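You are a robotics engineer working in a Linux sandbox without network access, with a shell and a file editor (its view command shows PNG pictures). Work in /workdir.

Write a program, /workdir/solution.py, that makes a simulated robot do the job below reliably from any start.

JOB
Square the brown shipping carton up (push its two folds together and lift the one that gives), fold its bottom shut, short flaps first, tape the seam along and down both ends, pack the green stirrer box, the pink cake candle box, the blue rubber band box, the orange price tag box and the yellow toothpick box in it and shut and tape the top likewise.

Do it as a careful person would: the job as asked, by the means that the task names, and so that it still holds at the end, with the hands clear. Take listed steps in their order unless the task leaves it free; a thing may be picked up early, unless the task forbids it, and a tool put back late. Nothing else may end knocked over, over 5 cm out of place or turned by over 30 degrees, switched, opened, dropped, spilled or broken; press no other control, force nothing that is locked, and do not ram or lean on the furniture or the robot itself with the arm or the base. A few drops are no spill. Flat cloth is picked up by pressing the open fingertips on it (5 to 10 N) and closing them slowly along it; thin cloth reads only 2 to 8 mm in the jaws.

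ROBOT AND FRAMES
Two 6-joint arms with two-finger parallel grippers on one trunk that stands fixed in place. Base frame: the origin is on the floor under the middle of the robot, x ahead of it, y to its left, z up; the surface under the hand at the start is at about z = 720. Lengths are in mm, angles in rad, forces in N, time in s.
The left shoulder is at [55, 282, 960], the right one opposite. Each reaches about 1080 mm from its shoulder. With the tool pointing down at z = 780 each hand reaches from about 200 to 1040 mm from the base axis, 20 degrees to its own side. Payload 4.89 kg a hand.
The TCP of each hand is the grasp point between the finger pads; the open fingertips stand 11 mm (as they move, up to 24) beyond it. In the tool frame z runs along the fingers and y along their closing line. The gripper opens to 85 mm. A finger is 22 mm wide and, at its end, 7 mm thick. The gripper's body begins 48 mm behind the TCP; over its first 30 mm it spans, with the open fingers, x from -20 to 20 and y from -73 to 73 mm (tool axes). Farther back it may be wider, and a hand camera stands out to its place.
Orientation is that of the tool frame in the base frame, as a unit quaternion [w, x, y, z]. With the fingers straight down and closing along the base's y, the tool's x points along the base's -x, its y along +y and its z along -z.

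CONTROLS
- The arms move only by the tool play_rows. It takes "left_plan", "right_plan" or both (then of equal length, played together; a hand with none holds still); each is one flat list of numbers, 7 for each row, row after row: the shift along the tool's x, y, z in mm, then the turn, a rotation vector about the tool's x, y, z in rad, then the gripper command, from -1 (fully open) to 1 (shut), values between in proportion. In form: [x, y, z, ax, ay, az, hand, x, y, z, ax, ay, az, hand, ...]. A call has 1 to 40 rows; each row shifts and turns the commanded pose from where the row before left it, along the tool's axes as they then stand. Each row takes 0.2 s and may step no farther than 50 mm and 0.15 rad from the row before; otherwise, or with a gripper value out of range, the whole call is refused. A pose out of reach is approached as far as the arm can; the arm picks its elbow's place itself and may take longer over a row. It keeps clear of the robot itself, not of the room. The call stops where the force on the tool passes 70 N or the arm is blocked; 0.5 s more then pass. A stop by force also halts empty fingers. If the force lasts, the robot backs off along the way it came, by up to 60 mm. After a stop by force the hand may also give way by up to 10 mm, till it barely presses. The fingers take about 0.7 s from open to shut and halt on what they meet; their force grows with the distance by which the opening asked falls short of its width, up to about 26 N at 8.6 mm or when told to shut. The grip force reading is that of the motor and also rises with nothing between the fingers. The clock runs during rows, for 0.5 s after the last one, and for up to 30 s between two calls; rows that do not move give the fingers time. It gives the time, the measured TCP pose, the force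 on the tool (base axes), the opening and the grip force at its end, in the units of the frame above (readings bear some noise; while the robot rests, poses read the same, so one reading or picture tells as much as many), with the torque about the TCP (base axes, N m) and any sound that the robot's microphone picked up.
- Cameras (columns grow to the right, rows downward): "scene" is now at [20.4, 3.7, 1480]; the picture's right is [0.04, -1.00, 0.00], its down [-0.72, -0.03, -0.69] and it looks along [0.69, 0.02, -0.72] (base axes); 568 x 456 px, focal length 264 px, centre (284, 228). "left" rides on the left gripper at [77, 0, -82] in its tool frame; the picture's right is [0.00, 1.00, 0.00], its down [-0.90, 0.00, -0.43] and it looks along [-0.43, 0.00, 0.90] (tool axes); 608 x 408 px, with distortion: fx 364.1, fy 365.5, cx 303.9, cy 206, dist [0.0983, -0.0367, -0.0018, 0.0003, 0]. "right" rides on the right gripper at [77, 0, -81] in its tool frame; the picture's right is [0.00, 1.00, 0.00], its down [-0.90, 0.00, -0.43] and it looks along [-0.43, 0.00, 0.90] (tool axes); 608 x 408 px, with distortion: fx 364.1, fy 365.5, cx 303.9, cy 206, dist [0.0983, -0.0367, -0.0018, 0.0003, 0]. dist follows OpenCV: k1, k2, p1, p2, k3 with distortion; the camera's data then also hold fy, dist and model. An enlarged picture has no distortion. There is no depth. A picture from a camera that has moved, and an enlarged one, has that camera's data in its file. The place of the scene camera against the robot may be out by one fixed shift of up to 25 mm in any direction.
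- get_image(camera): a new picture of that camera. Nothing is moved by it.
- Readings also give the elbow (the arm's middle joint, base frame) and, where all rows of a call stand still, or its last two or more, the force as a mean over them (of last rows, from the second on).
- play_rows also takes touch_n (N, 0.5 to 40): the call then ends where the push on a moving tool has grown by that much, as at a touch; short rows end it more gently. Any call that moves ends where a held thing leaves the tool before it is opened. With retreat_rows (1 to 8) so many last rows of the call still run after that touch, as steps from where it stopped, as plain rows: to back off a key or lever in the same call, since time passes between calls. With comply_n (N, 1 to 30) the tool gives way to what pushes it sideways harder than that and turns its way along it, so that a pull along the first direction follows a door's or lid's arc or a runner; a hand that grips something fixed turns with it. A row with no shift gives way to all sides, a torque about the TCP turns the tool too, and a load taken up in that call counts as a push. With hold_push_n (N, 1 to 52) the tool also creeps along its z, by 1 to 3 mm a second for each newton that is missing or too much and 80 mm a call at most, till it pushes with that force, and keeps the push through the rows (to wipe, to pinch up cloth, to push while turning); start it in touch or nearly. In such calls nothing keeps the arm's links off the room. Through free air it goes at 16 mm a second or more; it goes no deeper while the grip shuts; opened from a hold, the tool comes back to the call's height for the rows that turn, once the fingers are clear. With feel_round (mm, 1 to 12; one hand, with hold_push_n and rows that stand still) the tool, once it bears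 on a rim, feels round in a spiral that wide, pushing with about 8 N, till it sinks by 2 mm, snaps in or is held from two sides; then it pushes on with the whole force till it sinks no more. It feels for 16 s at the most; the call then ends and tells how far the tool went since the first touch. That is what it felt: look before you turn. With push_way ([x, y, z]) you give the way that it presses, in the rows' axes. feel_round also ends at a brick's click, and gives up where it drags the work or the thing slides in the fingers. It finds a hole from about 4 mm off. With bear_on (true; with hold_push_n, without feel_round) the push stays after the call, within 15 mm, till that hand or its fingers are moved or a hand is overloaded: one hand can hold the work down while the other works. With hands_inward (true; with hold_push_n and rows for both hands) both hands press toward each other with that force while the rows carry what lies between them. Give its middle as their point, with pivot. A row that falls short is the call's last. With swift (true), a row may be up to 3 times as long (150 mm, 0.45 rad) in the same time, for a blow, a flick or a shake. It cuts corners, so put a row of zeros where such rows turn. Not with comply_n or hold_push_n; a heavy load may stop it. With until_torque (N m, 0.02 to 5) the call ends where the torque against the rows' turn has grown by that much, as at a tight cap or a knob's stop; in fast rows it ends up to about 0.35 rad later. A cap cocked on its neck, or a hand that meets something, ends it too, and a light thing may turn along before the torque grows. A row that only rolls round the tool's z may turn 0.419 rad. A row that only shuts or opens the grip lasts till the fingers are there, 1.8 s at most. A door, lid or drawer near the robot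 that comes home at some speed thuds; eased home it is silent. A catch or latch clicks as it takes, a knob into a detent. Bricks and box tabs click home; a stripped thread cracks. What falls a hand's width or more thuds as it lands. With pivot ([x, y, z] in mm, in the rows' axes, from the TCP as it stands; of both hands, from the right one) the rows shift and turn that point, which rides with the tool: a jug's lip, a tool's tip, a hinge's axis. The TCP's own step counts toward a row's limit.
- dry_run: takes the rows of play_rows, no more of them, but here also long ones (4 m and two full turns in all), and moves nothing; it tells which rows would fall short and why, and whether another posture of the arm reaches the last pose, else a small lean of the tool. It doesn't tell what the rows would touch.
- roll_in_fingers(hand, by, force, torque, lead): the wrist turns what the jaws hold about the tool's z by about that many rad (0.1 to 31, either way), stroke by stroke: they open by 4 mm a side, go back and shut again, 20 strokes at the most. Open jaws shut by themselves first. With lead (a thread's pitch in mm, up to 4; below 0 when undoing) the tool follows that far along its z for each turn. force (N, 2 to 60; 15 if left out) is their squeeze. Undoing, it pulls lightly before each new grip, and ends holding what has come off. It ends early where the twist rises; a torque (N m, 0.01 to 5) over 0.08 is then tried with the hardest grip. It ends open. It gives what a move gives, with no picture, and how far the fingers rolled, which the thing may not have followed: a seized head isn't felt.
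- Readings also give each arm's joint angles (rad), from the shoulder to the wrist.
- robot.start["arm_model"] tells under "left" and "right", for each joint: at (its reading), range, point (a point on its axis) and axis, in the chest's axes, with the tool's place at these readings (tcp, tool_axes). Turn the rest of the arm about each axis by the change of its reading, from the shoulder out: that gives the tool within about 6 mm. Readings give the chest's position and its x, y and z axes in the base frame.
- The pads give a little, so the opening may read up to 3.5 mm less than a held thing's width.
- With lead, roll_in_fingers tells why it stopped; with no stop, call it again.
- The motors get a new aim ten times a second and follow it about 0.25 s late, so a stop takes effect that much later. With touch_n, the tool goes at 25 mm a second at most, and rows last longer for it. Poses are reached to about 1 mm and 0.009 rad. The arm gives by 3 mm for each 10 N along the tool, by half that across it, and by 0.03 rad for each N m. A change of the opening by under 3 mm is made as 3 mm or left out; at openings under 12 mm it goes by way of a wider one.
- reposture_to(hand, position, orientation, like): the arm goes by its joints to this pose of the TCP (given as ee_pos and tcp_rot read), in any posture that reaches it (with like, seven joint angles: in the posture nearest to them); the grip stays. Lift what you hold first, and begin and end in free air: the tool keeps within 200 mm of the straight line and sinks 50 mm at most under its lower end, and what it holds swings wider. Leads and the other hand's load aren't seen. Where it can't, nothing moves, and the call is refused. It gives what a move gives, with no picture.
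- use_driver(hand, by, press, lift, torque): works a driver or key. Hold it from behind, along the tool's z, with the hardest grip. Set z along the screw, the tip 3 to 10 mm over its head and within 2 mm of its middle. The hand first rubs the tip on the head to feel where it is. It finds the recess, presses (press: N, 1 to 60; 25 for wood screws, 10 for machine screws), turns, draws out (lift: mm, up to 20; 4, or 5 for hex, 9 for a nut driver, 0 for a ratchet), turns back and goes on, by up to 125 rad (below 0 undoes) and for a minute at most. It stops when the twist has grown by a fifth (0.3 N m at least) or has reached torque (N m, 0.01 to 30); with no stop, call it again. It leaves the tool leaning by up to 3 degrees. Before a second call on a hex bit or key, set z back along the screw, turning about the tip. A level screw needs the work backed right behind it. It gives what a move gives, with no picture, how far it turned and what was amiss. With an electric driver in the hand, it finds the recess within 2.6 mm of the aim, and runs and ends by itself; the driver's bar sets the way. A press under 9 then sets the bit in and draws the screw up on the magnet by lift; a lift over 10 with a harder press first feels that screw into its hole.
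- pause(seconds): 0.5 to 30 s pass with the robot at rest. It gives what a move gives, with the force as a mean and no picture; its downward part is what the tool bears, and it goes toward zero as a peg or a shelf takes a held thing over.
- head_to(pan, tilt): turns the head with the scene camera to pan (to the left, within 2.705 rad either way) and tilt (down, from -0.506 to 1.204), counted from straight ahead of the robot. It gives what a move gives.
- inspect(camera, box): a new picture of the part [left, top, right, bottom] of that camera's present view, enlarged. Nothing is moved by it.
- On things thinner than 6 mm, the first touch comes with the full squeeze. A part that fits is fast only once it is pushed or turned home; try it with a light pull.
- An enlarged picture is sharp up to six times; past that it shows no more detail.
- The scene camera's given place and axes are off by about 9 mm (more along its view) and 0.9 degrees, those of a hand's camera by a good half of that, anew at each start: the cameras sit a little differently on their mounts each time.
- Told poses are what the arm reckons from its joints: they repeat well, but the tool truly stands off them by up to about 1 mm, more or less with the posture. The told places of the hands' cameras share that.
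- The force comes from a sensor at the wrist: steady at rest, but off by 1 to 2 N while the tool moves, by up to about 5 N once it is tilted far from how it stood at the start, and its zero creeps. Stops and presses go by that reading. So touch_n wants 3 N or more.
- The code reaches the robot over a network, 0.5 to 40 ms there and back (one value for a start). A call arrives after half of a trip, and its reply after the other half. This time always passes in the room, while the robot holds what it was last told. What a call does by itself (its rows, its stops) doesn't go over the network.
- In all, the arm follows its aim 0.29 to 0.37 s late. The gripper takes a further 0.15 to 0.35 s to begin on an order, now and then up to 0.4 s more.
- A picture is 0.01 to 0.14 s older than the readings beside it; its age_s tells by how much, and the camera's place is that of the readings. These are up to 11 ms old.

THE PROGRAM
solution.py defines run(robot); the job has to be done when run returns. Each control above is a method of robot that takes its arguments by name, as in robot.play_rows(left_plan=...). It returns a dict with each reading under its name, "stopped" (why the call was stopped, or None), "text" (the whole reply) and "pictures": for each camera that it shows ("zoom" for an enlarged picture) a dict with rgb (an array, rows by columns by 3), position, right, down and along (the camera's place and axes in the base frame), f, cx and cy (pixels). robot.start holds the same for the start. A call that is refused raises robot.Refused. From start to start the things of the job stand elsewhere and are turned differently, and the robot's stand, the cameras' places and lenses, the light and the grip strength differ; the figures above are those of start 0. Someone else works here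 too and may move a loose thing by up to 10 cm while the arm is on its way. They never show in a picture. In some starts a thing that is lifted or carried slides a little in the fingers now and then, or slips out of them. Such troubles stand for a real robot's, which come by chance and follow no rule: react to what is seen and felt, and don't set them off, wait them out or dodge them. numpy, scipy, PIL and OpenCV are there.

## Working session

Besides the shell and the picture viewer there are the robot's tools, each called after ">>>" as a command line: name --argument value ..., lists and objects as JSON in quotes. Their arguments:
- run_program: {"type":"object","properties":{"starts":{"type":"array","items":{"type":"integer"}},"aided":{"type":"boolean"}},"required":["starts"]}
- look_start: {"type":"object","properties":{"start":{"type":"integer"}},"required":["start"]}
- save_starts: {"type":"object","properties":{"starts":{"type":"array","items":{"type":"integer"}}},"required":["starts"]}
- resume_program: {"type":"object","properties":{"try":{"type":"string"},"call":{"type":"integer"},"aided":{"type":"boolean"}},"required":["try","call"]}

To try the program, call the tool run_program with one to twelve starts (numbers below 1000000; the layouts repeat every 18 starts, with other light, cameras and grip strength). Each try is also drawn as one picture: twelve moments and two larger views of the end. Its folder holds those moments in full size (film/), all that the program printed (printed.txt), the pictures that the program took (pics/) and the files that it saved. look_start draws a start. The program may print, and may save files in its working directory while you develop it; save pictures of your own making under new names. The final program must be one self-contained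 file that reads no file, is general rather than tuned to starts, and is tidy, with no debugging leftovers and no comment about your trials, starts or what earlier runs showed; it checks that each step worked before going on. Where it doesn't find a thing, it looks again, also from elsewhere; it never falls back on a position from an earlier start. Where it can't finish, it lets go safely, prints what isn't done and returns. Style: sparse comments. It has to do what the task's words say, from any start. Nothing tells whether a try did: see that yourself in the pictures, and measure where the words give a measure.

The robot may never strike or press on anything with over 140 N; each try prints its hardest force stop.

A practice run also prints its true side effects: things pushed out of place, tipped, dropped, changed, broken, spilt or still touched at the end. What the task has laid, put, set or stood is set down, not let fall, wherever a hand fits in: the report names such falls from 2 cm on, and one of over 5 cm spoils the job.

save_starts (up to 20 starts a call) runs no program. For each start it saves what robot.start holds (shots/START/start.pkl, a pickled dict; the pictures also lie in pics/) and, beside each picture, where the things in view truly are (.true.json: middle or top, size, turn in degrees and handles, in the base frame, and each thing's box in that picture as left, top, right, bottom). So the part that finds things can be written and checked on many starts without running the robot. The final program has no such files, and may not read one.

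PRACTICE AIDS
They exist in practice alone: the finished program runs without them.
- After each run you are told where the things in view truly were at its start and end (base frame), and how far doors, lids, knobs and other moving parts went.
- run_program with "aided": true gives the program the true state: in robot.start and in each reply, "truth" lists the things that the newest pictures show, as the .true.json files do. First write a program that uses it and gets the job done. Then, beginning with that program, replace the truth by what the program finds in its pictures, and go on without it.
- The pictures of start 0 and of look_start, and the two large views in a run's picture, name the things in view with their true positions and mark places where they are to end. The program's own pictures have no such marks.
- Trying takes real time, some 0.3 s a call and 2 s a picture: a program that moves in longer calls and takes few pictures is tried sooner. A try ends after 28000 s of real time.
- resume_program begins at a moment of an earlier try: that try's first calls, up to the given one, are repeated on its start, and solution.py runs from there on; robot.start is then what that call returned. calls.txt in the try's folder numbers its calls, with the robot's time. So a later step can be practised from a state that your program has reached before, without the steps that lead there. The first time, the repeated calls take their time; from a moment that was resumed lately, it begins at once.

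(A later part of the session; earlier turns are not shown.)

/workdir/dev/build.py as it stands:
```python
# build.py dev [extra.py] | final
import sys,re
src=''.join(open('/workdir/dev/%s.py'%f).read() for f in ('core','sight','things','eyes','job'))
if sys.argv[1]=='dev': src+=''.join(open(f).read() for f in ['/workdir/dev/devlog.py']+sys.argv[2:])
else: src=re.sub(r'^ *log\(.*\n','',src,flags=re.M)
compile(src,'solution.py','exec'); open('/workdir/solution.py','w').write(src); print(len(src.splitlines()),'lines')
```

```bash
cd /workdir; cat dev/eyes.py dev/devlog.py dev/x2.py; cat dev/check.py
```

```text
# ---------------------------------------------------------------- finding things

def grid(xs, ys, zs):
    return np.stack(np.meshgrid(xs, ys, zs, indexing='ij'), -1).reshape(-1, 3)


def extent(view, pixels, z):
    """Middle, yaw, length and width of a patch that lies at height z."""
    (x, y), (a, b), angle = cv2.minAreaRect(np.float32(view.back(pixels, z)[:, :2]))
    return V(x, y, z), wrap(angle + 90 * (b > a)), max(a, b), min(a, b)


class Map:
    """The table from above, as one view shows it."""
    CELL = 4.

    def __init__(self, view, z):
        self.view = view
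        self.places = np.dstack(np.meshgrid(np.arange(420, 1200, self.CELL), np.arange(-760, 560, self.CELL), [z], indexing='ij'))

    def cover(self, *colours):
        return self.view.sample(np.float32(np.max([self.view.mask(c) for c in colours], 0)), self.view.project(self.places))

    def beyond(self, x, size, places=None):
        offsets = (self.places[..., :2] if places is None else places) - x[:2]
        return np.max(abs(offsets @ Rz(x[2])[:2, :2]) - V(*size) / 2, -1)

    def rectangle(self, cover, size, turn):
        """The x, y and yaw of the rectangle that suits the cover best."""
        n = int(np.hypot(*size) / 2 / self.CELL) + 6
        offsets, best = np.moveaxis(np.mgrid[-n:n + 1, -n:n + 1], 0, -1) * self.CELL, (-1, None)
        for yaw in range(-turn, turn + 1, 3):
            out = self.beyond(V(0, 0, yaw), size, offsets)
            body, rim, ring = out < 0, (out < 0) & (out > -16), (out > 0) & (out < 12)
            kernel = np.float32(body / body.sum() + rim / rim.sum() - ring / ring.sum())
            score = cv2.filter2D(cover, -1, kernel, borderType=cv2.BORDER_CONSTANT)
            if score.max() > best[0]:
                best = score.max(), V(*self.places.reshape(-1, 3)[score.argmax(), :2], yaw)
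        return best[1]


class Eyes:
    """Each finder returns None where the pictures do not bear it out."""

    def __init__(self, robot, arms):
        self.robot, self.arms = robot, arms
        self.fix = {camera: np.zeros(6) for camera in ('scene',) + HANDS}
        robot.head_to(pan=0., tilt=0.8)
        arms.rest()
        self.whole = View(robot.get_image(camera='scene')['pictures']['scene'], self.fix['scene'])

    def forget(self):
        for fix in self.fix.values():
            fix[:] = 0

    def hands(self, *hands):
        self.arms.rest()
        return [View(self.robot.get_image(camera=h)['pictures'][h], self.fix[h]) for h in hands]

    def scene(self, shape, margin):
        """An enlarged picture of the shape and its surroundings."""
        pixels = self.whole.project(corners([(middle, axes, half + margin) for middle, axes, half in shape]))
        box = np.clip([pixels.min(0), pixels.max(0)], 0, self.whole.size).ravel()
        return View(self.robot.inspect(camera='scene', box=[int(v) for v in box])['pictures']['zoom'], self.fix['scene'])

    def table(self):
        return self.scene([block(V(800, -130, TABLE), np.eye(3), (520, 1040, 0))], 10)

    def boards(self, view):
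        """Rough places of the goods boards, one on either side of the flat carton."""
        above, size = Map(view, BOARD_TOP - 3), (2 * OPEN_END, 350)
        flat = above.rectangle(above.cover('wood'), size, 45)
        cover = above.cover('wood', *GOODS) * (above.beyond(flat, size) > 3)
        beside = lambda hand: abs(above.places[..., 1] - flat[1] - SIDE[hand] * 320) < 200
        return {h: above.rectangle(np.float32(cover * beside(h)), BOARDS[h], 24) for h in HANDS}

    def calibrate(self, sightings, rough):
        """Corrects the three cameras so that all (hand, view) pairs agree on that hand's board; returns the boards."""
        def shapes(x):
            for i, fix in enumerate(self.fix.values()):
                fix[:] = x[6 + 6 * i:12 + 6 * i]
            return {h: board_model(h)(x[3 * i:3 * i + 3]) for i, h in enumerate(HANDS)}

        def misses(x):
            shape = shapes(x)
            return np.concatenate([line.misses(shape[h]) for h, line in lines])

        prior = x = np.r_[rough['left'], rough['right'], np.zeros(18)]
        spread = np.r_[[50, 50, 10] * 2, 15, 15, 20, [12] * 3, ([4, 4, 7] + [7] * 3) * 2]
        lines = []
        for hand, view in sightings:
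            model = board_model(hand)
            seen, share = max((fit(model, search(model, (*rough[hand], z), [view], 54, 5), (15, 15, 3, 10), [view])
                               for z in (-20, -7, 7, 20)), key=lambda found: found[1] - (abs(found[0][3]) > 45))
            log('board', hand, seen, share)
            if share > 0.55 and abs(seen[3]) < 45:
                lines.append((hand, Outline(view, model(seen)).snap(2)))
        if len(lines) < len(sightings) - 1:
            return None
        for _ in range(3):
            x = solve(misses, x, prior, spread)
            shape = shapes(x)
            lines = [(h, Outline(view, shape[h]).snap(1.5)) for h, view in sightings]
        log('calibrated', x, V(*[100 * line.found(shape[h]) / line.asked for h, line in lines]))
        if all(line.found(shape[h]) > 0.5 * line.asked for h, line in lines) and np.all(abs(x - prior) < 6 * spread):
            self.seen_boards = {h: Frame((*x[3 * i:3 * i + 2], BOARD_TOP), x[3 * i + 2]) for i, h in enumerate(HANDS)}
            return self.seen_boards

    def floor(self, point):
        on_board = any(np.all(2 * abs(board.local(point)[:2]) < BOARDS[h]) for h, board in self.seen_boards.items())
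        return BOARD_TOP if on_board else TABLE

    def front_edge(self, view, behind):
        """Where the table's wooden rim lies, this side of the given x."""
        above = Map(view, TABLE)
        xs, ys = above.places[:, 0, 0], above.places[0, :, 1]
        rim = (above.cover('rim')[:, abs(ys + 130) < 400].mean(1) > 0.75) & (xs < behind)
        return xs[rim].max() + Map.CELL / 2 if rim.any() else None

    def flat(self):
        above = Map(self.table(), TABLE + 10)
        x = above.rectangle(above.cover('wood'), (2 * OPEN_END, 350), 45)
        views = [self.scene(flat_model(x), 50)]
        x, share = fit(flat_model, search(flat_model, x, views, (72, 30), 6), (5, 5, 3), views)
        log('flat', x, share)
        if share > 0.4:
            return Frame((x[0], x[1], TABLE), x[2])

    def carton(self, model, guess, more, hands=()):
        """The carton's figures; more holds first guesses of those after the yaw."""
        start = V(*guess.o[:2], guess.yaw, *more)
        near = hands and self.hands(*hands)
        for span, turn, step in ((27, 9, 3.), (120, 30, 6.)):
            views = near or [self.scene(model(start), span)]
            x = search(model, start, views, span, turn, step)
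            x, share = fit(model, x, (6, 6, 3, 5, 8, 8)[:len(x)], views, reaches=(6, 4, 3, 2, 1.5))
            log('carton', x, share)
            if share > (0.28 if hands else 0.48):
                return x

    def goods_at(self, name, size, x, views, span, turn):
        """Fits a box near x; returns how well it shows, and its figures."""
        model = goods_model(size)
        x = search(model, x, views, span, turn, 2.)
        x, share = fit(model, x, (5, 5, 5, 0.3, 0.7, 0.1), views, reaches=(3, 3, 2, 1.5))
        middle, axes, half = model(x)[0]
        top = middle + (grid(np.linspace(-0.9, 0.9, 15), np.linspace(-0.85, 0.85, 9), [1]) * half) @ axes.T
        coloured = max(view.share(view.mask(name, glare), top) * (1 - glare / 2) for view in views for glare in (0, 0.55))
        label = max(view.share(np.uint8((view.hsv[..., 1] < 0.25) & (view.hsv[..., 2] > 0.45)), top) for view in views)
        return share * min(1, coloured / 0.16) * min(1, coloured + label + 0.3) * (1 if label > 0.1 else 0.75), x

    def goods_near(self, name, thing, size, view):
        worth, x = self.goods_at(name, size, (*thing.o[:2], thing.yaw, thing.o[2], thing.pitch, 0), [view], 16, 12)
        log(name, 'near', x, worth)
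        if worth > 0.65:
            return Frame((x[0], x[1], x[3]), x[2], x[4]), size
        return self.goods(name, [view], [thing.o[2] - size[2] / 2], size != GOODS[name])

    def goods(self, name, views, levels=(BOARD_TOP, TABLE), fallen=False, enough=0.55):
        """Looks for a box that rests at one of these levels; returns its frame and its size in that frame."""
        a, b, c = GOODS[name]
        best = enough, None, None
        for size, level in product(((a, b, c), (a, c, b), (b, c, a))[:3 if fallen else 1], levels):
            tried = []
            for middle, yaw, length, width in (extent(view, pixels, level + 0.75 * size[2])
                                               for view in views for pixels in view.blobs(name, level + size[2], 300)[:3]):
                if 0.5 * size[0] < length < a + 55 and all(np.linalg.norm(middle - t) > 20 for t in tried) and best[0] < 0.88:
                    tried.append(middle)
                    for turn in (0, 90)[:2 if width > 0.7 * length else 1]:
                        worth, x = self.goods_at(name, size, (*middle[:2], yaw + turn, level + size[2] / 2, 0, 0), views, 18, 36)
                        worth -= 0.05 * (size[1] != b) + 0.13 * (level in (TABLE, BOARD_TOP) and level != self.floor(middle))
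                        log(name, size, x, worth)
                        best = max(best, (worth, x, size), key=lambda found: found[0])
        _, x, size = best
        return size and (Frame((x[0], x[1], x[3]), x[2], x[4]), size)

    def room(self, thing, size, view):
        """Where along the box the fingers keep farthest off its neighbours."""
        taken = cv2.morphologyEx(np.max([view.mask(c) for c in (*GOODS, 'red')], 0), cv2.MORPH_CLOSE, np.ones((9, 9), np.uint8))
        beside, most = size[1] / 2 + np.arange(8, 25, 4), min(size[0] / 2 - 16, 68 - size[0] / 2)
        fingers = lambda x: thing.o + grid(x + np.arange(-14, 15, 4), np.r_[beside, -beside], [size[2] / 2 - 6]) @ thing.R.T
        return min(np.linspace(-most, most, 7), key=lambda x: view.share(taken, fingers(x)) + 0.001 * abs(x))

    def held(self, name, size, hand, usual):
        """Where a held box sits: its middle in the tool's axes, and how far it is turned between the fingers."""
        view, = self.hands(hand)
        p, R = self.arms.pose(hand)
        mask = cv2.medianBlur(view.mask(name), 7)
        patches = [c for c in cv2.findContours(mask, cv2.RETR_EXTERNAL, cv2.CHAIN_APPROX_NONE)[0]
                   if cv2.contourArea(c) > 500 and abs(c[..., 0].mean() - view.centre[0]) < 90]
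        hull = cv2.convexHull(np.vstack(patches))[:, 0] if patches else np.zeros((1, 2))
        rim = np.vstack([np.linspace(a, b, int(np.linalg.norm(b - a) / 8) + 1, False) for a, b in zip(hull, np.roll(hull, 1, 0))])
        rim = rim[view.inside(rim, 4)]
        if len(rim) < 30:
            return usual
        rim = view.rays(rim) @ view.axes

        def misses(x):
            points = (corners([block(p + R @ x[:3], R @ Ry(x[3]), size)]) - view.eye) @ view.axes
            return (rim @ ConvexHull(points[:, :2] / points[:, 2:]).equations.T).max(1) * view.focal[0] / 3

        x = solve(misses, usual, usual, V(4, 1, 3, 3))
        log('held', usual, x - usual, np.median(abs(misses(x))), np.mean(abs(misses(x)) < 1))
        return x * V(1, 0, 1, 1) if np.mean(abs(misses(x)) < 1) > 0.7 else usual

    def gun(self, view):
        """By its red handle and the red hub of its roll."""
        patches = view.blobs('red', GUN_MIDDLE, 1200)
        handles = [e for e in (extent(view, p, GUN_MIDDLE) for p in patches) if 110 < e[2] < 185 and e[3] < 65]
        hubs = [e for e in (extent(view, p, GUN_MIDDLE + HUB[2]) for p in patches) if 55 < e[3] and e[2] < 85]
        for handle, along, _, _ in handles:
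            for hub, _, _, _ in hubs:
                seen, known = (hub - handle)[:2], (HUB - HANDLE)[:2]
                yaw = wrap(np.degrees(np.arctan2(*seen[::-1]) - np.arctan2(*known[::-1])), 360)
                if abs(np.linalg.norm(seen) - np.linalg.norm(known)) < 14 and abs(wrap(yaw - along)) < 10:
                    return Frame((hub + handle - Rz(yaw) @ (HUB + HANDLE)) / 2, yaw)

    def roller(self, place, axes):
        """How far the held gun's roller is from this place, along the gun's x and z."""
        view = self.scene([block(place, axes, (0, 0, 0))], 70)
        axis = axes[:, 2]
        toward = view.eye - place - axis * ((view.eye - place) @ axis)
        toward /= np.linalg.norm(toward)
        down = np.cross(axis, toward) * np.sign(np.cross(axis, toward) @ axes[:, 0])
        steps = np.arange(-70, 70.1, 0.5)
        points = place + 0.8 * ROLLER_R * toward + steps[:, None, None] * down + steps[:, None] * axis
        cover = view.sample(np.float32(view.mask('tape')), view.project(points))
        t, s = np.mgrid[-20:20.1:0.5, -32:32.1:0.5]
        band = (t < ROLLER_R) & (abs(s) < 24)
        zones = (band & (t > -8), 1), ((t > ROLLER_R) & (abs(s) < 24), -0.5), ((abs(t - 2) < 10) & (abs(s) > 24), -0.5)
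        score = cv2.filter2D(cover, -1, np.float32(sum(zone * weight / zone.sum() for zone, weight in zones)))[80:-80, 80:-80]
        row, column = np.unravel_index(score.argmax(), score.shape)
        log('roller', steps[80 + row] / (down @ axes[:, 0]), steps[80 + column], score.max())
        if score.max() > 0.6:
            return V(steps[80 + row] / (down @ axes[:, 0]), steps[80 + column])

    def taped(self, view, box, xs, zs, ys=(-14, -9, 9, 14)):
        """How much tape lies across the seam at each of these places (z from the top)."""
        mask = view.mask('tape')
        shares = V(*[view.share(mask, box.o + grid([x], ys, [SHUT_END + z]) @ box.R.T) for x in xs for z in zs])
        log('tape', ''.join(str(int(s * 9)) for s in shares))
        return shares

    def any_tape(self, box, xs, zs):
        """As the left hand's camera shows it, with room for its error."""
        return self.taped(*self.hands('left'), box, xs, zs, range(-36, 37, 4)).mean() > 0.2


np.set_printoptions(precision=1, suppress=True, linewidth=200)
import sys, pickle, traceback
REC=[]; LOG=[]; STATE={}
def log(*a):
    f=lambda v:('%.2f'%v if abs(v)<1.01 else '%.1f'%v) if isinstance(v,(float,np.floating)) else str(v)
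    LOG.append('%.0f '%STATE['job'].arms.now['t']+' '.join(map(f,a)))
def things(r):
    T=r.get('truth',[]); return T['things'] if isinstance(T,dict) else T
def note(job,*names):
    if not STATE.get('aided'): return ''
    job.eyes.scene([block(V(720,-70,820),np.eye(3),(300,420,240))],0)
    T={t['name'].replace('brown shipping ',''):t for t in REC[-1]['truth']}; s=[]
    if 'carton' in T and 'carton back wall' in T: s.append('w %s y%.0f'%(((V(*T['carton']['centre'])+T['carton back wall']['centre'])/2).round().astype(int),wrap(T['carton']['yaw'])))
    for k,t in T.items():
        if 'now' in t and (abs(t['now'])>4) and k not in('carton right wall','carton left wall'): s.append('%s %.0f'%(''.join(w[0] for w in k.split()[1:]),t['now']))
        if any(n in k for n in names): s.append('%s %s y%.0f t%s'%(k[:6],[int(v) for v in t['centre']],t['yaw'],t['tilt']))
    return '| '+'; '.join(s)
class Spy:
    def __init__(s,robot): s.robot=robot
    def __getattr__(s,k):
        f=getattr(s.robot,k)
        if k not in('get_image','inspect'): return f
        def g(**kw):
            r=f(**kw); p=dict(next(iter(r['pictures'].values()))); p['rgb']=cv2.imencode('.png',p['rgb'])[1]
            fr=sys._getframe(1); names=[]
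            while fr and len(names)<4: names.append(fr.f_code.co_name); fr=fr.f_back
            j=STATE.get('job'); STATE['aided']='truth' in r and NOTES
            REC.append(dict(tag='<'.join(n for n in names[1:] if n[0]!='<'),cam=kw['camera'],pic=p,truth=things(r),t=j.arms.now['t'] if j else 0,line=len(LOG),
                poses={h:j.arms.pose(h) for h in HANDS} if j else None,fix=j.eyes.fix[kw['camera']].copy() if j else None))
            return r
        return g
_init=Job.__init__
def init(s,robot): _init(s,robot); STATE['job']=s
Job.__init__=init
_let=Job.let_go
def let(s): LOG.append(traceback.format_exc()[-700:]); note(s); _let(s)
Job.let_go=let
_run=run
def run(robot):
    try: MAIN(Spy(robot))
    except Exception: LOG.append(traceback.format_exc()); print(LOG[-1][-400:])
    open('log.txt','w').write('\n'.join(LOG)+'\n'); pickle.dump(REC,open('rec.pkl','wb'))
MAIN=_run; NOTES=True
def MAIN(robot):
    job=Job(robot); a=job.arms; e=job.eyes
    box=job.box=Frame((750,-60,TABLE+SHUT_END),0.)
    for psi,x,y,z in ((90,60,100,160),(60,70,120,150),(75,80,70,170)):
        R=box.R@Ry(-25)@Rz(-psi)@flat_side('left')
        p=box(END_WALL+x,y,SHUT_END+z)-R@V(77,0,-82)
        print(p,in_reach('left',(p,R)))
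        a.move(left=(p,R,SHUT)); e.hands('left'); print(a.now['left_joint angles'])
exec(open('/workdir/dev/fake.py').read())
src=''.join(open('/workdir/dev/%s.py'%f).read() for f in ('core','sight','things','eyes','job'))
src=src.replace('if abs(force - push) < 1.5 or i and push > 3','if 1').replace('off += give','off += 0*give').replace('(2 if push < 1 else 0)','0').replace('abs(missing) < 2','1').replace('top -= np','top -= 0*np')
src=src.replace("if not a.move(right=(p,), step=20, touch=8)","if not a.move(right=(p,), step=20)").replace("if a.go(hand, at, step=15, touch=5)","if a.go(hand, at, step=15)").replace("a.go(hand, (p,), step=15, touch=3.5)","a.go(hand, (p,), step=15)")
src=src.replace("abs(a.gap('right') - HANDLE_GAP) > 3","0").replace("self.arms.gap('right') < HANDLE_GAP - 7","0").replace("abs(a.gap(hand) - size[1] + 1.5) < 4","1").replace("a.gap(hand) > size[1] - 7","1").replace("a.gap(hand) < size[1] - 7","0")
for n in map(int,sys.argv[1:]):
    F=Fake(n); T={}
    for f in glob.glob('/workdir/shots/%d/pics/*.true.json'%n):
        for t in json.load(open(f))['things']: T[t['name']]=t
    M={}; exec(compile(src,'job','exec'),M); Fr=M['Frame']
    g=[t for k,t in T.items() if 'green' in k][0]
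    T.setdefault('long goods board',{'centre':[g['centre'][0]+125,g['centre'][1],730],'yaw':-90})
    sh=T['short goods board']['centre']
    T.setdefault('brown shipping carton',{'centre':[sh[0]+30,sh[1]+330,730],'yaw':-90})
    T.setdefault('red tape gun',{'centre':[sh[0]+50,sh[1]-170,749],'yaw':6})
    F.edge=T['long goods board']['centre'][0]-199; F.wall=T['red tape gun']['centre'][1]-205
    fr=lambda k,z=None,dy=0:Fr((*T[k]['centre'][:2],z or T[k]['centre'][2]),M['wrap'](T[k]['yaw']+dy))
    class Vw:
        def share(s,*a): return 1
        def mask(s,*a): return 1
    class Ey:
        def __init__(s,*a): s.n=0
        def table(s): return Vw()
        def scene(s,*a): return Vw()
        def hands(s,*h): return [Vw() for _ in h]
        def boards(s,v): return {h:np.array([*f.o[:2],f.yaw]) for h,f in s.calibrate().items()}
        def calibrate(s,*a): return {'left':fr('long goods board',732,90),'right':fr('short goods board',732,90)}
        def front_edge(s,*a): return F.edge+(15 if n in(4,12,8) else 0)
        def gun(s,v): return fr('red tape gun')
        def flat(s):
            s.n+=1; b=s.calibrate()['right']
            if s.n<3: f=fr('brown shipping carton',720,90); return Fr(f(0,-70),f.yaw)
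            return Fr((b(-90,55)[0]+12,max(b(-90,55)[1],b(50,55)[1])+179,720),0)
        def carton(s,model,guess,more,hands=()): return np.array([*guess.o[:2],guess.yaw,*more])
        def roller(s,*a): return np.zeros(2)
        def taped(s,*a): return [1]
        def any_tape(s,*a): return 1
        def goods(s,name,*a,**k): return fr([k for k in T if name+' ' in k and 'box' in k][0]),M['GOODS'][name]
        def goods_near(s,name,thing,size,v): return thing,size
        def held(s,n,size,h,u): return u
        def room(s,*a): return 0
    M['Eyes']=Ey; M['note']=lambda *a:''; M['log']=lambda *a:None
    M['print']=lambda *x:print(*x) if 'packed' not in x[0] else None
    M['run'](F); G={}
    for (kind,h,fn),v in F.bad.items():
        k=(fn.split(':')[0],kind,h[0]); 
        if k not in G or v<G[k][0]: G[k]=(v,fn.split(':')[1])
    print(('== %d edge %d t %.0f: '%(n,F.edge,F.t)+'; '.join('%s:%s %s %s %.3g'%(k[0],v[1],k[1],k[2],v[0]) for k,v in G.items()))[:620])
```

```bash
cd /workdir; CLOSE=60 python3 dev/check.py 4 12 15 1; python3 dev/build.py dev; grep -h -B3 -A6 "touch" runs/032*/log.txt | cut -c1-200
```

```text
== 4 edge 635 t 423: push_open:876 close55 b 30.4; shut:1025 close55 b 31.6
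== 12 edge 634 t 424: push_open:876 close55 b 30.4; shut:1025 close55 b 31.6; draw_strip:1167 stretch r 0.323
== 15 edge 548 t 423: push_open:876 close55 b 30.4; shut:1025 close55 b 31.6; draw_strip:1187 limit q3 r 0.143
== 1 edge 648 t 427: push_open:876 close55 b 30.4; shut:1025 close55 b 31.6
1455 lines
344 green packed [ 48.9  -0.  -32.8] {1: 757.0, -1: 727.0} | w [ 686 -117  772] y-1; green  [735, -117, 742] y-92 t0; btf -48; ftf -48; bw 93; bbf 90
344 pink (100, 50, 26) [706.5 115.2 -87.3 745.    0.5   0. ] 1.00
349 pink near [706.8 113.4 -88.1 745.1   0.5   0. ] 1.00
352 pink touch [ 0.1  0.1 13.2] [0.2 0.2 0.9] [-8.  4.  1.] [1. 0. 0.]
355 pink near [712.5 106.5 -87.  745.1   0.2   0. ] 0.00
355 pink (100, 50, 26) [660.9 137.9 -86.6 745.1  -0.2   0. ] 0.98
358 pink near [661.2 137.8 -86.8 745.2  -0.    0. ] 1.00
364 pink gap 49.2 [661.2 137.8 745.2] -86.8
366 carton [ 687.8 -116.    -1.4    2.7  -47.9  -50. ] 0.76
370 held [-0.  0. 17. -0.] [-0.3  1.  -4.9 -1.4] 0.38 0.69
--
323 green packed [ 49.9  -0.8 -33.7] {1: 757.0, -1: 727.0} | w [700 -57 772] y-1; green  [750, -58, 742] y-91 t0; ftf -47; btf -46; bw 93; fbf 90
323 pink (100, 50, 26) [755.6 222.1  87.8 745.   -0.4  -0. ] 0.98
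328 pink near [756.7 221.8  87.3 745.    0.2  -0. ] 1.00
332 pink touch [-0.3  0.2 13.1] [0.9 0.3 2.1] [-7.  3. -1.] [ 1. -0.  0.]
334 pink near [765.  213.3  95.5 745.    0.2  -0. ] 0.00
334 pink (100, 50, 26) [711.8 243.8 -83.8 745.1  -1.2   0. ] 0.99
338 pink near [712.2 243.1 -84.1 745.    0.1   0. ] 1.00
344 pink gap 48.9 [712.2 243.1 745. ] -84.1
346 carton [700.8 -58.3  -1.2   2.4 -47.9 -48.4] 0.73
350 held [ 0. -0. 17.  0.] [0.2 1.  0.2 0.6] 0.17 1.00
```

>>> run_program --starts '[456,476,496,516,535,542,565,590,599,628,641,649]'

```text
start 456: the program ran to its end; ended at 676 s after 420 calls; force stops 0; side effects: none; picture: runs/033_start456/film.png
truly, at the start (base frame, mm): brown shipping carton middle [703.0, -7.0, 722.0], turned -96.0 degrees; green stirrer box middle [615.0, 234.0, 747.0], turned 109.0 degrees; brown shipping carton inside top [659.0, -2.0, 793.0], turned -96.0 degrees; pink cake candle box middle [697.0, 256.0, 745.0], turned -86.0 degrees; blue rubber band box middle [747.0, -319.0, 749.0], turned -90.0 degrees; orange price tag box middle [774.0, 188.0, 746.0], turned 87.0 degrees; yellow toothpick box middle [657.0, -324.0, 747.0], turned -84.0 degrees; brown shipping carton right bottom flap middle [601.0, -172.0, 724.0], turned to -0.0 degrees (shut 90.0, open 0.0); brown shipping carton back bottom flap middle [601.0, -136.0, 731.0], turned to 0.0 degrees (shut 90.0, open 0.0); brown shipping carton right wall middle [683.0, -181.0, 724.0], turned to 2.0 degrees (shut 90.0, open 0.0); short goods board middle [705.0, -321.0, 726.0], turned -87.0 degrees; brown shipping carton back wall middle [687.0, -146.0, 731.0], turned to 178.0 degrees (shut 90.0, open 0.0); brown shipping carton right top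 flap middle [765.0, -190.0, 724.0], turned to -0.0 degrees (shut 90.0, open 0.0); brown shipping carton back top flap middle [773.0, -156.0, 731.0], turned to 0.0 degrees (shut 90.0, open 0.0); long goods board middle [752.0, 211.0, 730.0], turned -86.0 degrees; red tape gun middle [760.0, -473.0, 749.0], turned 10.0 degrees
truly, at the end (base frame, mm): brown shipping carton middle [690.0, 9.0, 772.0], turned -3.0 degrees; brown shipping carton front top flap middle [688.0, -27.0, 823.0], turned to 90.3 degrees (shut 90.0, open 0.0); short goods board middle [705.0, -321.0, 726.0], turned -87.0 degrees; long goods board middle [752.0, 211.0, 730.0], turned -86.0 degrees; brown shipping carton left top flap middle [619.0, -58.0, 819.0], turned to 90.0 degrees (shut 90.0, open 0.0); red tape gun middle [765.0, -488.0, 749.0], turned -6.0 degrees; brown shipping carton right top flap middle [761.0, -68.0, 819.0], turned to 90.0 degrees (shut 90.0, open 0.0); brown shipping carton back top flap middle [692.0, -99.0, 823.0], turned to 90.2 degrees (shut 90.0, open 0.0); rubber ball middle [877.0, 219.0, 754.0], turned -86.0 degrees; brown shipping carton left wall middle [583.0, -58.0, 772.0], turned to 87.3 degrees (shut 90.0, open 0.0); brown shipping carton back wall middle [690.0, -135.0, 772.0], turned to 92.7 degrees (shut 90.0, open 0.0); brown shipping carton right wall middle [797.0, -68.0, 772.0], turned to 87.3 degrees (shut 90.0, open 0.0); brown shipping carton back bottom flap middle [692.0, -99.0, 722.0], turned to 90.0 degrees (shut 90.0, open 0.0); shipping carton leaflet middle [996.0, -116.0, 853.0], turned -85.0 degrees
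truly, parts that move: brown shipping carton right bottom flap turns from 90 (shut) to 0 (open) degrees: -0 at the start, -0 to 90.9 on the way, 89.7 at the end; brown shipping carton back bottom flap turns from 90 (shut) to 0 (open) degrees: 0 at the start, 0 to 90.4 on the way, 90 at the end; brown shipping carton right wall turns from 90 (shut) to 0 (open) degrees: 2 at the start, 2 to 135 on the way, 87.3 at the end; brown shipping carton back wall turns from 90 (shut) to 0 (open) degrees: 178 at the start, 45 to 178 on the way, 92.7 at the end; brown shipping carton right top flap turns from 90 (shut) to 0 (open) degrees: -0 at the start, -0 to 92 on the way, 90 at the end; brown shipping carton back top flap turns from 90 (shut) to 0 (open) degrees: 0 at the start, -96.9 to 90.3 on the way, 90.2 at the end; brown shipping carton left wall turns from 90 (shut) to 0 (open) degrees: 2 at the start, 2 to 135 on the way, 87.3 at the end; brown shipping carton left bottom flap turns from 90 (shut) to 0 (open) degrees: 0 at the start, 0 to 93.4 on the way, 89.7 at the end
The carton is packed, shut and taped.

start 476: the program ran to its end; ended at 647 s after 400 calls; force stops 0; side effects: none; picture: runs/033_start476/film.png
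truly, at the start (base frame, mm): brown shipping carton middle [812.0, -48.0, 722.0], turned -99.0 degrees; green stirrer box middle [661.0, 172.0, 747.0], turned -95.0 degrees; brown shipping carton inside top [768.0, -40.0, 793.0], turned -99.0 degrees; pink cake candle box middle [745.0, 168.0, 745.0], turned -89.0 degrees; blue rubber band box middle [816.0, -357.0, 749.0], turned -97.0 degrees; orange price tag box middle [826.0, 216.0, 746.0], turned 113.0 degrees; yellow toothpick box middle [726.0, -352.0, 747.0], turned -91.0 degrees; long goods board middle [785.0, 166.0, 730.0], turned -93.0 degrees; brown shipping carton right bottom flap middle [703.0, -207.0, 724.0], turned to -0.0 degrees (shut 90.0, open 0.0); brown shipping carton back bottom flap middle [704.0, -172.0, 731.0], turned to 0.0 degrees (shut 90.0, open 0.0); short goods board middle [774.0, -355.0, 726.0], turned -94.0 degrees; brown shipping carton right wall middle [784.0, -221.0, 724.0], turned to 2.0 degrees (shut 90.0, open 0.0); brown shipping carton back wall middle [789.0, -186.0, 731.0], turned to 178.0 degrees (shut 90.0, open 0.0); rubber ball middle [910.0, 160.0, 754.0], turned -93.0 degrees; red tape gun middle [794.0, -518.0, 749.0], turned 7.0 degrees; brown shipping carton left bottom flap middle [736.0, 0.0, 728.0], turned to 0.0 degrees (shut 90.0, open 0.0)
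truly, at the end (base frame, mm): brown shipping carton middle [708.0, -32.0, 772.0], turned -3.0 degrees; green stirrer box middle [755.0, -106.0, 742.0], turned -93.0 degrees; brown shipping carton front top flap middle [706.0, -67.0, 823.0], turned to 90.3 degrees (shut 90.0, open 0.0); short goods board middle [774.0, -355.0, 726.0], turned -94.0 degrees; long goods board middle [785.0, 166.0, 730.0], turned -93.0 degrees; brown shipping carton left top flap middle [637.0, -98.0, 819.0], turned to 89.9 degrees (shut 90.0, open 0.0); red tape gun middle [802.0, -534.0, 749.0], turned -6.0 degrees; brown shipping carton right top flap middle [779.0, -109.0, 819.0], turned to 89.9 degrees (shut 90.0, open 0.0); brown shipping carton back top flap middle [709.0, -140.0, 823.0], turned to 90.2 degrees (shut 90.0, open 0.0); brown shipping carton front bottom flap middle [706.0, -67.0, 722.0], turned to 90.0 degrees (shut 90.0, open 0.0); rubber ball middle [910.0, 160.0, 754.0], turned -93.0 degrees; brown shipping carton left wall middle [601.0, -98.0, 772.0], turned to 87.3 degrees (shut 90.0, open 0.0); brown shipping carton back wall middle [707.0, -176.0, 772.0], turned to 92.7 degrees (shut 90.0, open 0.0); brown shipping carton right wall middle [814.0, -109.0, 772.0], turned to 87.3 degrees (shut 90.0, open 0.0); brown shipping carton left bottom flap middle [637.0, -98.0, 725.0], turned to 89.7 degrees (shut 90.0, open 0.0); brown shipping carton back bottom flap middle [709.0, -140.0, 722.0], turned to 90.0 degrees (shut 90.0, open 0.0)
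truly, parts that move: brown shipping carton right bottom flap turns from 90 (shut) to 0 (open) degrees: -0 at the start, -0 to 92.6 on the way, 89.7 at the end; brown shipping carton back bottom flap turns from 90 (shut) to 0 (open) degrees: 0 at the start, 0 to 90.4 on the way, 90 at the end; brown shipping carton right wall turns from 90 (shut) to 0 (open) degrees: 2 at the start, 2 to 134.3 on the way, 87.3 at the end; brown shipping carton back wall turns from 90 (shut) to 0 (open) degrees: 178 at the start, 45.7 to 178 on the way, 92.7 at the end; brown shipping carton left bottom flap turns from 90 (shut) to 0 (open) degrees: 0 at the start, 0 to 93.9 on the way, 89.7 at the end; brown shipping carton front bottom flap turns from 90 (shut) to 0 (open) degrees: 0 at the start, 0 to 90.3 on the way, 90 at the end; brown shipping carton left wall turns from 90 (shut) to 0 (open) degrees: 2 at the start, 2 to 134.3 on the way, 87.3 at the end; brown shipping carton right top flap turns from 90 (shut) to 0 (open) degrees: -0 at the start, -0 to 91 on the way, 89.9 at the end
The carton is packed, shut and taped.

start 496: the program ran to its end; ended at 564 s after 353 calls; force stops 0; side effects: none; picture: runs/033_start496/film.png
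truly, at the start (base frame, mm): brown shipping carton middle [731.0, 14.0, 722.0], turned -99.0 degrees; green stirrer box middle [626.0, 227.0, 747.0], turned -93.0 degrees; brown shipping carton inside top [687.0, 21.0, 793.0], turned -99.0 degrees; pink cake candle box middle [711.0, 225.0, 745.0], turned -87.0 degrees; blue rubber band box middle [735.0, -312.0, 749.0], turned -92.0 degrees; orange price tag box middle [793.0, 223.0, 746.0], turned -94.0 degrees; yellow toothpick box middle [645.0, -313.0, 747.0], turned -86.0 degrees; brown shipping carton back bottom flap middle [624.0, -111.0, 731.0], turned to 0.0 degrees (shut 90.0, open 0.0); long goods board middle [751.0, 224.0, 730.0], turned -91.0 degrees; brown shipping carton back wall middle [709.0, -124.0, 731.0], turned to 178.0 degrees (shut 90.0, open 0.0); rubber ball middle [876.0, 221.0, 754.0], turned -91.0 degrees; short goods board middle [693.0, -313.0, 726.0], turned -89.0 degrees; brown shipping carton front bottom flap middle [645.0, 28.0, 722.0], turned to 0.0 degrees (shut 90.0, open 0.0); brown shipping carton left bottom flap middle [655.0, 62.0, 728.0], turned to 0.0 degrees (shut 90.0, open 0.0); brown shipping carton back top flap middle [794.0, -138.0, 731.0], turned to 0.0 degrees (shut 90.0, open 0.0); brown shipping carton left wall middle [736.0, 49.0, 728.0], turned to 2.0 degrees (shut 90.0, open 0.0)
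truly, at the end (base frame, mm): brown shipping carton middle [690.0, 17.0, 772.0], turned -4.0 degrees; blue rubber band box middle [733.0, -59.0, 774.0], turned -94.0 degrees; brown shipping carton front top flap middle [688.0, -11.0, 846.0], turned to 50.7 degrees (shut 90.0, open 0.0); brown shipping carton back top flap middle [688.0, -99.0, 846.0], turned to 50.7 degrees (shut 90.0, open 0.0); brown shipping carton left top flap middle [617.0, -48.0, 820.0], turned to 88.6 degrees (shut 90.0, open 0.0); short goods board middle [693.0, -313.0, 726.0], turned -89.0 degrees; brown shipping carton left wall middle [582.0, -47.0, 772.0], turned to 87.3 degrees (shut 90.0, open 0.0); red tape gun middle [771.0, -506.0, 749.0], turned -4.0 degrees; brown shipping carton right top flap middle [759.0, -61.0, 820.0], turned to 88.6 degrees (shut 90.0, open 0.0); brown shipping carton back wall middle [686.0, -127.0, 772.0], turned to 92.7 degrees (shut 90.0, open 0.0); brown shipping carton back bottom flap middle [689.0, -91.0, 722.0], turned to 90.0 degrees (shut 90.0, open 0.0); brown shipping carton right wall middle [795.0, -63.0, 772.0], turned to 87.3 degrees (shut 90.0, open 0.0); long goods board middle [751.0, 224.0, 730.0], turned -91.0 degrees
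truly, parts that move: brown shipping carton back bottom flap turns from 90 (shut) to 0 (open) degrees: 0 at the start, 0 to 90.4 on the way, 90 at the end; brown shipping carton back wall turns from 90 (shut) to 0 (open) degrees: 178 at the start, 45.4 to 178 on the way, 92.7 at the end; brown shipping carton front bottom flap turns from 90 (shut) to 0 (open) degrees: 0 at the start, 0 to 90.3 on the way, 90 at the end; brown shipping carton left bottom flap turns from 90 (shut) to 0 (open) degrees: 0 at the start, 0 to 92.9 on the way, 89.7 at the end; brown shipping carton back top flap turns from 90 (shut) to 0 (open) degrees: 0 at the start, -95.4 to 90.3 on the way, 50.7 at the end; brown shipping carton left wall turns from 90 (shut) to 0 (open) degrees: 2 at the start, 2 to 134.6 on the way, 87.3 at the end; brown shipping carton right bottom flap turns from 90 (shut) to 0 (open) degrees: -0 at the start, -0 to 91.1 on the way, 89.7 at the end; brown shipping carton right wall turns from 90 (shut) to 0 (open) degrees: 2 at the start, 2 to 134.6 on the way, 87.3 at the end
Stopped, because the roller of the tape gun is not to be seen. Not done: tape the top.

start 516: the program ran to its end; ended at 630 s after 381 calls; force stops 0; side effects: none; picture: runs/033_start516/film.png
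truly, at the start (base frame, mm): brown shipping carton middle [795.0, 8.0, 722.0], turned -72.0 degrees; green stirrer box middle [708.0, 220.0, 747.0], turned 69.0 degrees; brown shipping carton inside top [752.0, -5.0, 793.0], turned -72.0 degrees; pink cake candle box middle [810.0, 222.0, 745.0], turned -86.0 degrees; blue rubber band box middle [845.0, -316.0, 749.0], turned -91.0 degrees; orange price tag box middle [898.0, 199.0, 746.0], turned 126.0 degrees; yellow toothpick box middle [755.0, -320.0, 747.0], turned -85.0 degrees; short goods board middle [803.0, -318.0, 726.0], turned -88.0 degrees; brown shipping carton right bottom flap middle [769.0, -184.0, 724.0], turned to -0.0 degrees (shut 90.0, open 0.0); brown shipping carton back bottom flap middle [755.0, -151.0, 731.0], turned to 0.0 degrees (shut 90.0, open 0.0); long goods board middle [850.0, 222.0, 730.0], turned -90.0 degrees; brown shipping carton back wall middle [837.0, -125.0, 731.0], turned to 178.0 degrees (shut 90.0, open 0.0); red tape gun middle [884.0, -485.0, 749.0], turned 14.0 degrees; rubber ball middle [975.0, 222.0, 754.0], turned -90.0 degrees; brown shipping carton front bottom flap middle [713.0, -18.0, 722.0], turned to 0.0 degrees (shut 90.0, open 0.0); brown shipping carton left wall middle [784.0, 42.0, 728.0], turned to 2.0 degrees (shut 90.0, open 0.0)
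truly, at the end (base frame, mm): brown shipping carton middle [751.0, 15.0, 772.0], turned -3.0 degrees; brown shipping carton front top flap middle [750.0, -20.0, 823.0], turned to 90.3 degrees (shut 90.0, open 0.0); short goods board middle [803.0, -318.0, 726.0], turned -88.0 degrees; long goods board middle [850.0, 222.0, 730.0], turned -90.0 degrees; red tape gun middle [891.0, -499.0, 749.0], turned -2.0 degrees; brown shipping carton left top flap middle [680.0, -51.0, 819.0], turned to 90.0 degrees (shut 90.0, open 0.0); brown shipping carton right top flap middle [822.0, -62.0, 819.0], turned to 90.0 degrees (shut 90.0, open 0.0); brown shipping carton back top flap middle [752.0, -93.0, 823.0], turned to 90.2 degrees (shut 90.0, open 0.0); brown shipping carton front bottom flap middle [750.0, -20.0, 722.0], turned to 90.0 degrees (shut 90.0, open 0.0); brown shipping carton left wall middle [644.0, -51.0, 772.0], turned to 87.3 degrees (shut 90.0, open 0.0); brown shipping carton right wall middle [858.0, -62.0, 772.0], turned to 87.3 degrees (shut 90.0, open 0.0); rubber ball middle [975.0, 222.0, 754.0], turned -90.0 degrees; brown shipping carton left bottom flap middle [680.0, -51.0, 725.0], turned to 89.7 degrees (shut 90.0, open 0.0); brown shipping carton back wall middle [750.0, -128.0, 772.0], turned to 92.7 degrees (shut 90.0, open 0.0); brown shipping carton back bottom flap middle [752.0, -93.0, 722.0], turned to 90.0 degrees (shut 90.0, open 0.0); shipping carton leaflet middle [1131.0, -95.0, 853.0], turned -99.0 degrees
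truly, parts that move: brown shipping carton right bottom flap turns from 90 (shut) to 0 (open) degrees: -0 at the start, -0 to 91.1 on the way, 89.7 at the end; brown shipping carton back bottom flap turns from 90 (shut) to 0 (open) degrees: 0 at the start, 0 to 90.4 on the way, 90 at the end; brown shipping carton back wall turns from 90 (shut) to 0 (open) degrees: 178 at the start, 45 to 178 on the way, 92.7 at the end; brown shipping carton front bottom flap turns from 90 (shut) to 0 (open) degrees: 0 at the start, 0 to 90.3 on the way, 90 at the end; brown shipping carton left wall turns from 90 (shut) to 0 (open) degrees: 2 at the start, 2 to 135 on the way, 87.3 at the end; brown shipping carton left top flap turns from 90 (shut) to 0 (open) degrees: 0 at the start, 0 to 91 on the way, 90 at the end; brown shipping carton left bottom flap turns from 90 (shut) to 0 (open) degrees: 0 at the start, 0 to 92.8 on the way, 89.7 at the end; brown shipping carton front top flap turns from 90 (shut) to 0 (open) degrees: 0 at the start, -95.5 to 90.3 on the way, 90.3 at the end
The carton is packed, shut and taped.

start 535: the program ran to its end; ended at 658 s after 402 calls; force stops 0; side effects: none; picture: runs/033_start535/film.png
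truly, at the start (base frame, mm): brown shipping carton middle [792.0, 17.0, 722.0], turned -99.0 degrees; green stirrer box middle [725.0, 222.0, 747.0], turned -92.0 degrees; brown shipping carton inside top [748.0, 24.0, 793.0], turned -99.0 degrees; pink cake candle box middle [810.0, 222.0, 745.0], turned -86.0 degrees; blue rubber band box middle [840.0, -330.0, 749.0], turned -95.0 degrees; orange price tag box middle [897.0, 265.0, 746.0], turned -80.0 degrees; yellow toothpick box middle [750.0, -327.0, 747.0], turned -89.0 degrees; brown shipping carton right bottom flap middle [682.0, -142.0, 724.0], turned to -0.0 degrees (shut 90.0, open 0.0); brown shipping carton back bottom flap middle [684.0, -107.0, 731.0], turned to 0.0 degrees (shut 90.0, open 0.0); brown shipping carton right wall middle [763.0, -156.0, 724.0], turned to 2.0 degrees (shut 90.0, open 0.0); brown shipping carton back wall middle [769.0, -121.0, 731.0], turned to 178.0 degrees (shut 90.0, open 0.0); short goods board middle [798.0, -329.0, 726.0], turned -92.0 degrees; brown shipping carton left bottom flap middle [716.0, 65.0, 728.0], turned to 0.0 degrees (shut 90.0, open 0.0); brown shipping carton front bottom flap middle [706.0, 31.0, 722.0], turned to 0.0 degrees (shut 90.0, open 0.0); brown shipping carton right top flap middle [845.0, -169.0, 724.0], turned to -0.0 degrees (shut 90.0, open 0.0); brown shipping carton back top flap middle [854.0, -135.0, 731.0], turned to 0.0 degrees (shut 90.0, open 0.0)
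truly, at the end (base frame, mm): brown shipping carton middle [753.0, 9.0, 772.0], turned -2.0 degrees; green stirrer box middle [800.0, -64.0, 742.0], turned -93.0 degrees; brown shipping carton front top flap middle [751.0, -26.0, 823.0], turned to 90.3 degrees (shut 90.0, open 0.0); short goods board middle [798.0, -329.0, 726.0], turned -92.0 degrees; brown shipping carton left top flap middle [682.0, -58.0, 819.0], turned to 90.0 degrees (shut 90.0, open 0.0); long goods board middle [850.0, 222.0, 730.0], turned -90.0 degrees; red tape gun middle [854.0, -497.0, 749.0], turned -7.0 degrees; brown shipping carton right top flap middle [824.0, -67.0, 819.0], turned to 90.0 degrees (shut 90.0, open 0.0); brown shipping carton back top flap middle [754.0, -99.0, 823.0], turned to 90.2 degrees (shut 90.0, open 0.0); brown shipping carton front bottom flap middle [751.0, -26.0, 722.0], turned to 90.0 degrees (shut 90.0, open 0.0); brown shipping carton left wall middle [646.0, -58.0, 772.0], turned to 87.3 degrees (shut 90.0, open 0.0); brown shipping carton right wall middle [859.0, -67.0, 772.0], turned to 87.3 degrees (shut 90.0, open 0.0); brown shipping carton back wall middle [753.0, -134.0, 772.0], turned to 92.7 degrees (shut 90.0, open 0.0); rubber ball middle [975.0, 222.0, 754.0], turned -90.0 degrees; brown shipping carton left bottom flap middle [682.0, -58.0, 725.0], turned to 89.7 degrees (shut 90.0, open 0.0)
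truly, parts that move: brown shipping carton right bottom flap turns from 90 (shut) to 0 (open) degrees: -0 at the start, -0 to 91.4 on the way, 89.7 at the end; brown shipping carton back bottom flap turns from 90 (shut) to 0 (open) degrees: 0 at the start, 0 to 90.4 on the way, 90 at the end; brown shipping carton right wall turns from 90 (shut) to 0 (open) degrees: 2 at the start, 2 to 135 on the way, 87.3 at the end; brown shipping carton back wall turns from 90 (shut) to 0 (open) degrees: 178 at the start, 45 to 178 on the way, 92.7 at the end; brown shipping carton left bottom flap turns from 90 (shut) to 0 (open) degrees: 0 at the start, 0 to 93 on the way, 89.7 at the end; brown shipping carton front bottom flap turns from 90 (shut) to 0 (open) degrees: 0 at the start, 0 to 90.3 on the way, 90 at the end; brown shipping carton right top flap turns from 90 (shut) to 0 (open) degrees: -0 at the start, -0 to 91.5 on the way, 90 at the end; brown shipping carton back top flap turns from 90 (shut) to 0 (open) degrees: 0 at the start, -95.2 to 90.3 on the way, 90.2 at the end
The carton is packed, shut and taped.

start 542: the program ran to its end; ended at 619 s after 374 calls; force stops 0; side effects: none; picture: runs/033_start542/film.png
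truly, at the start (base frame, mm): brown shipping carton middle [763.0, 9.0, 722.0], turned -90.0 degrees; green stirrer box middle [623.0, 222.0, 747.0], turned -94.0 degrees; brown shipping carton inside top [718.0, 9.0, 793.0], turned -90.0 degrees; pink cake candle box middle [708.0, 219.0, 745.0], turned -88.0 degrees; blue rubber band box middle [718.0, -304.0, 749.0], turned -91.0 degrees; orange price tag box middle [862.0, 269.0, 746.0], turned 177.0 degrees; yellow toothpick box middle [628.0, -307.0, 747.0], turned -85.0 degrees; long goods board middle [748.0, 217.0, 730.0], turned -92.0 degrees; brown shipping carton back bottom flap middle [676.0, -131.0, 731.0], turned to 0.0 degrees (shut 90.0, open 0.0); short goods board middle [676.0, -306.0, 726.0], turned -88.0 degrees; rubber ball middle [873.0, 212.0, 754.0], turned -92.0 degrees; brown shipping carton back wall middle [762.0, -131.0, 731.0], turned to 178.0 degrees (shut 90.0, open 0.0); brown shipping carton front bottom flap middle [676.0, 9.0, 722.0], turned to 0.0 degrees (shut 90.0, open 0.0); brown shipping carton left bottom flap middle [680.0, 45.0, 728.0], turned to 0.0 degrees (shut 90.0, open 0.0); brown shipping carton left wall middle [763.0, 44.0, 728.0], turned to 2.0 degrees (shut 90.0, open 0.0); brown shipping carton back top flap middle [849.0, -131.0, 731.0], turned to 0.0 degrees (shut 90.0, open 0.0)
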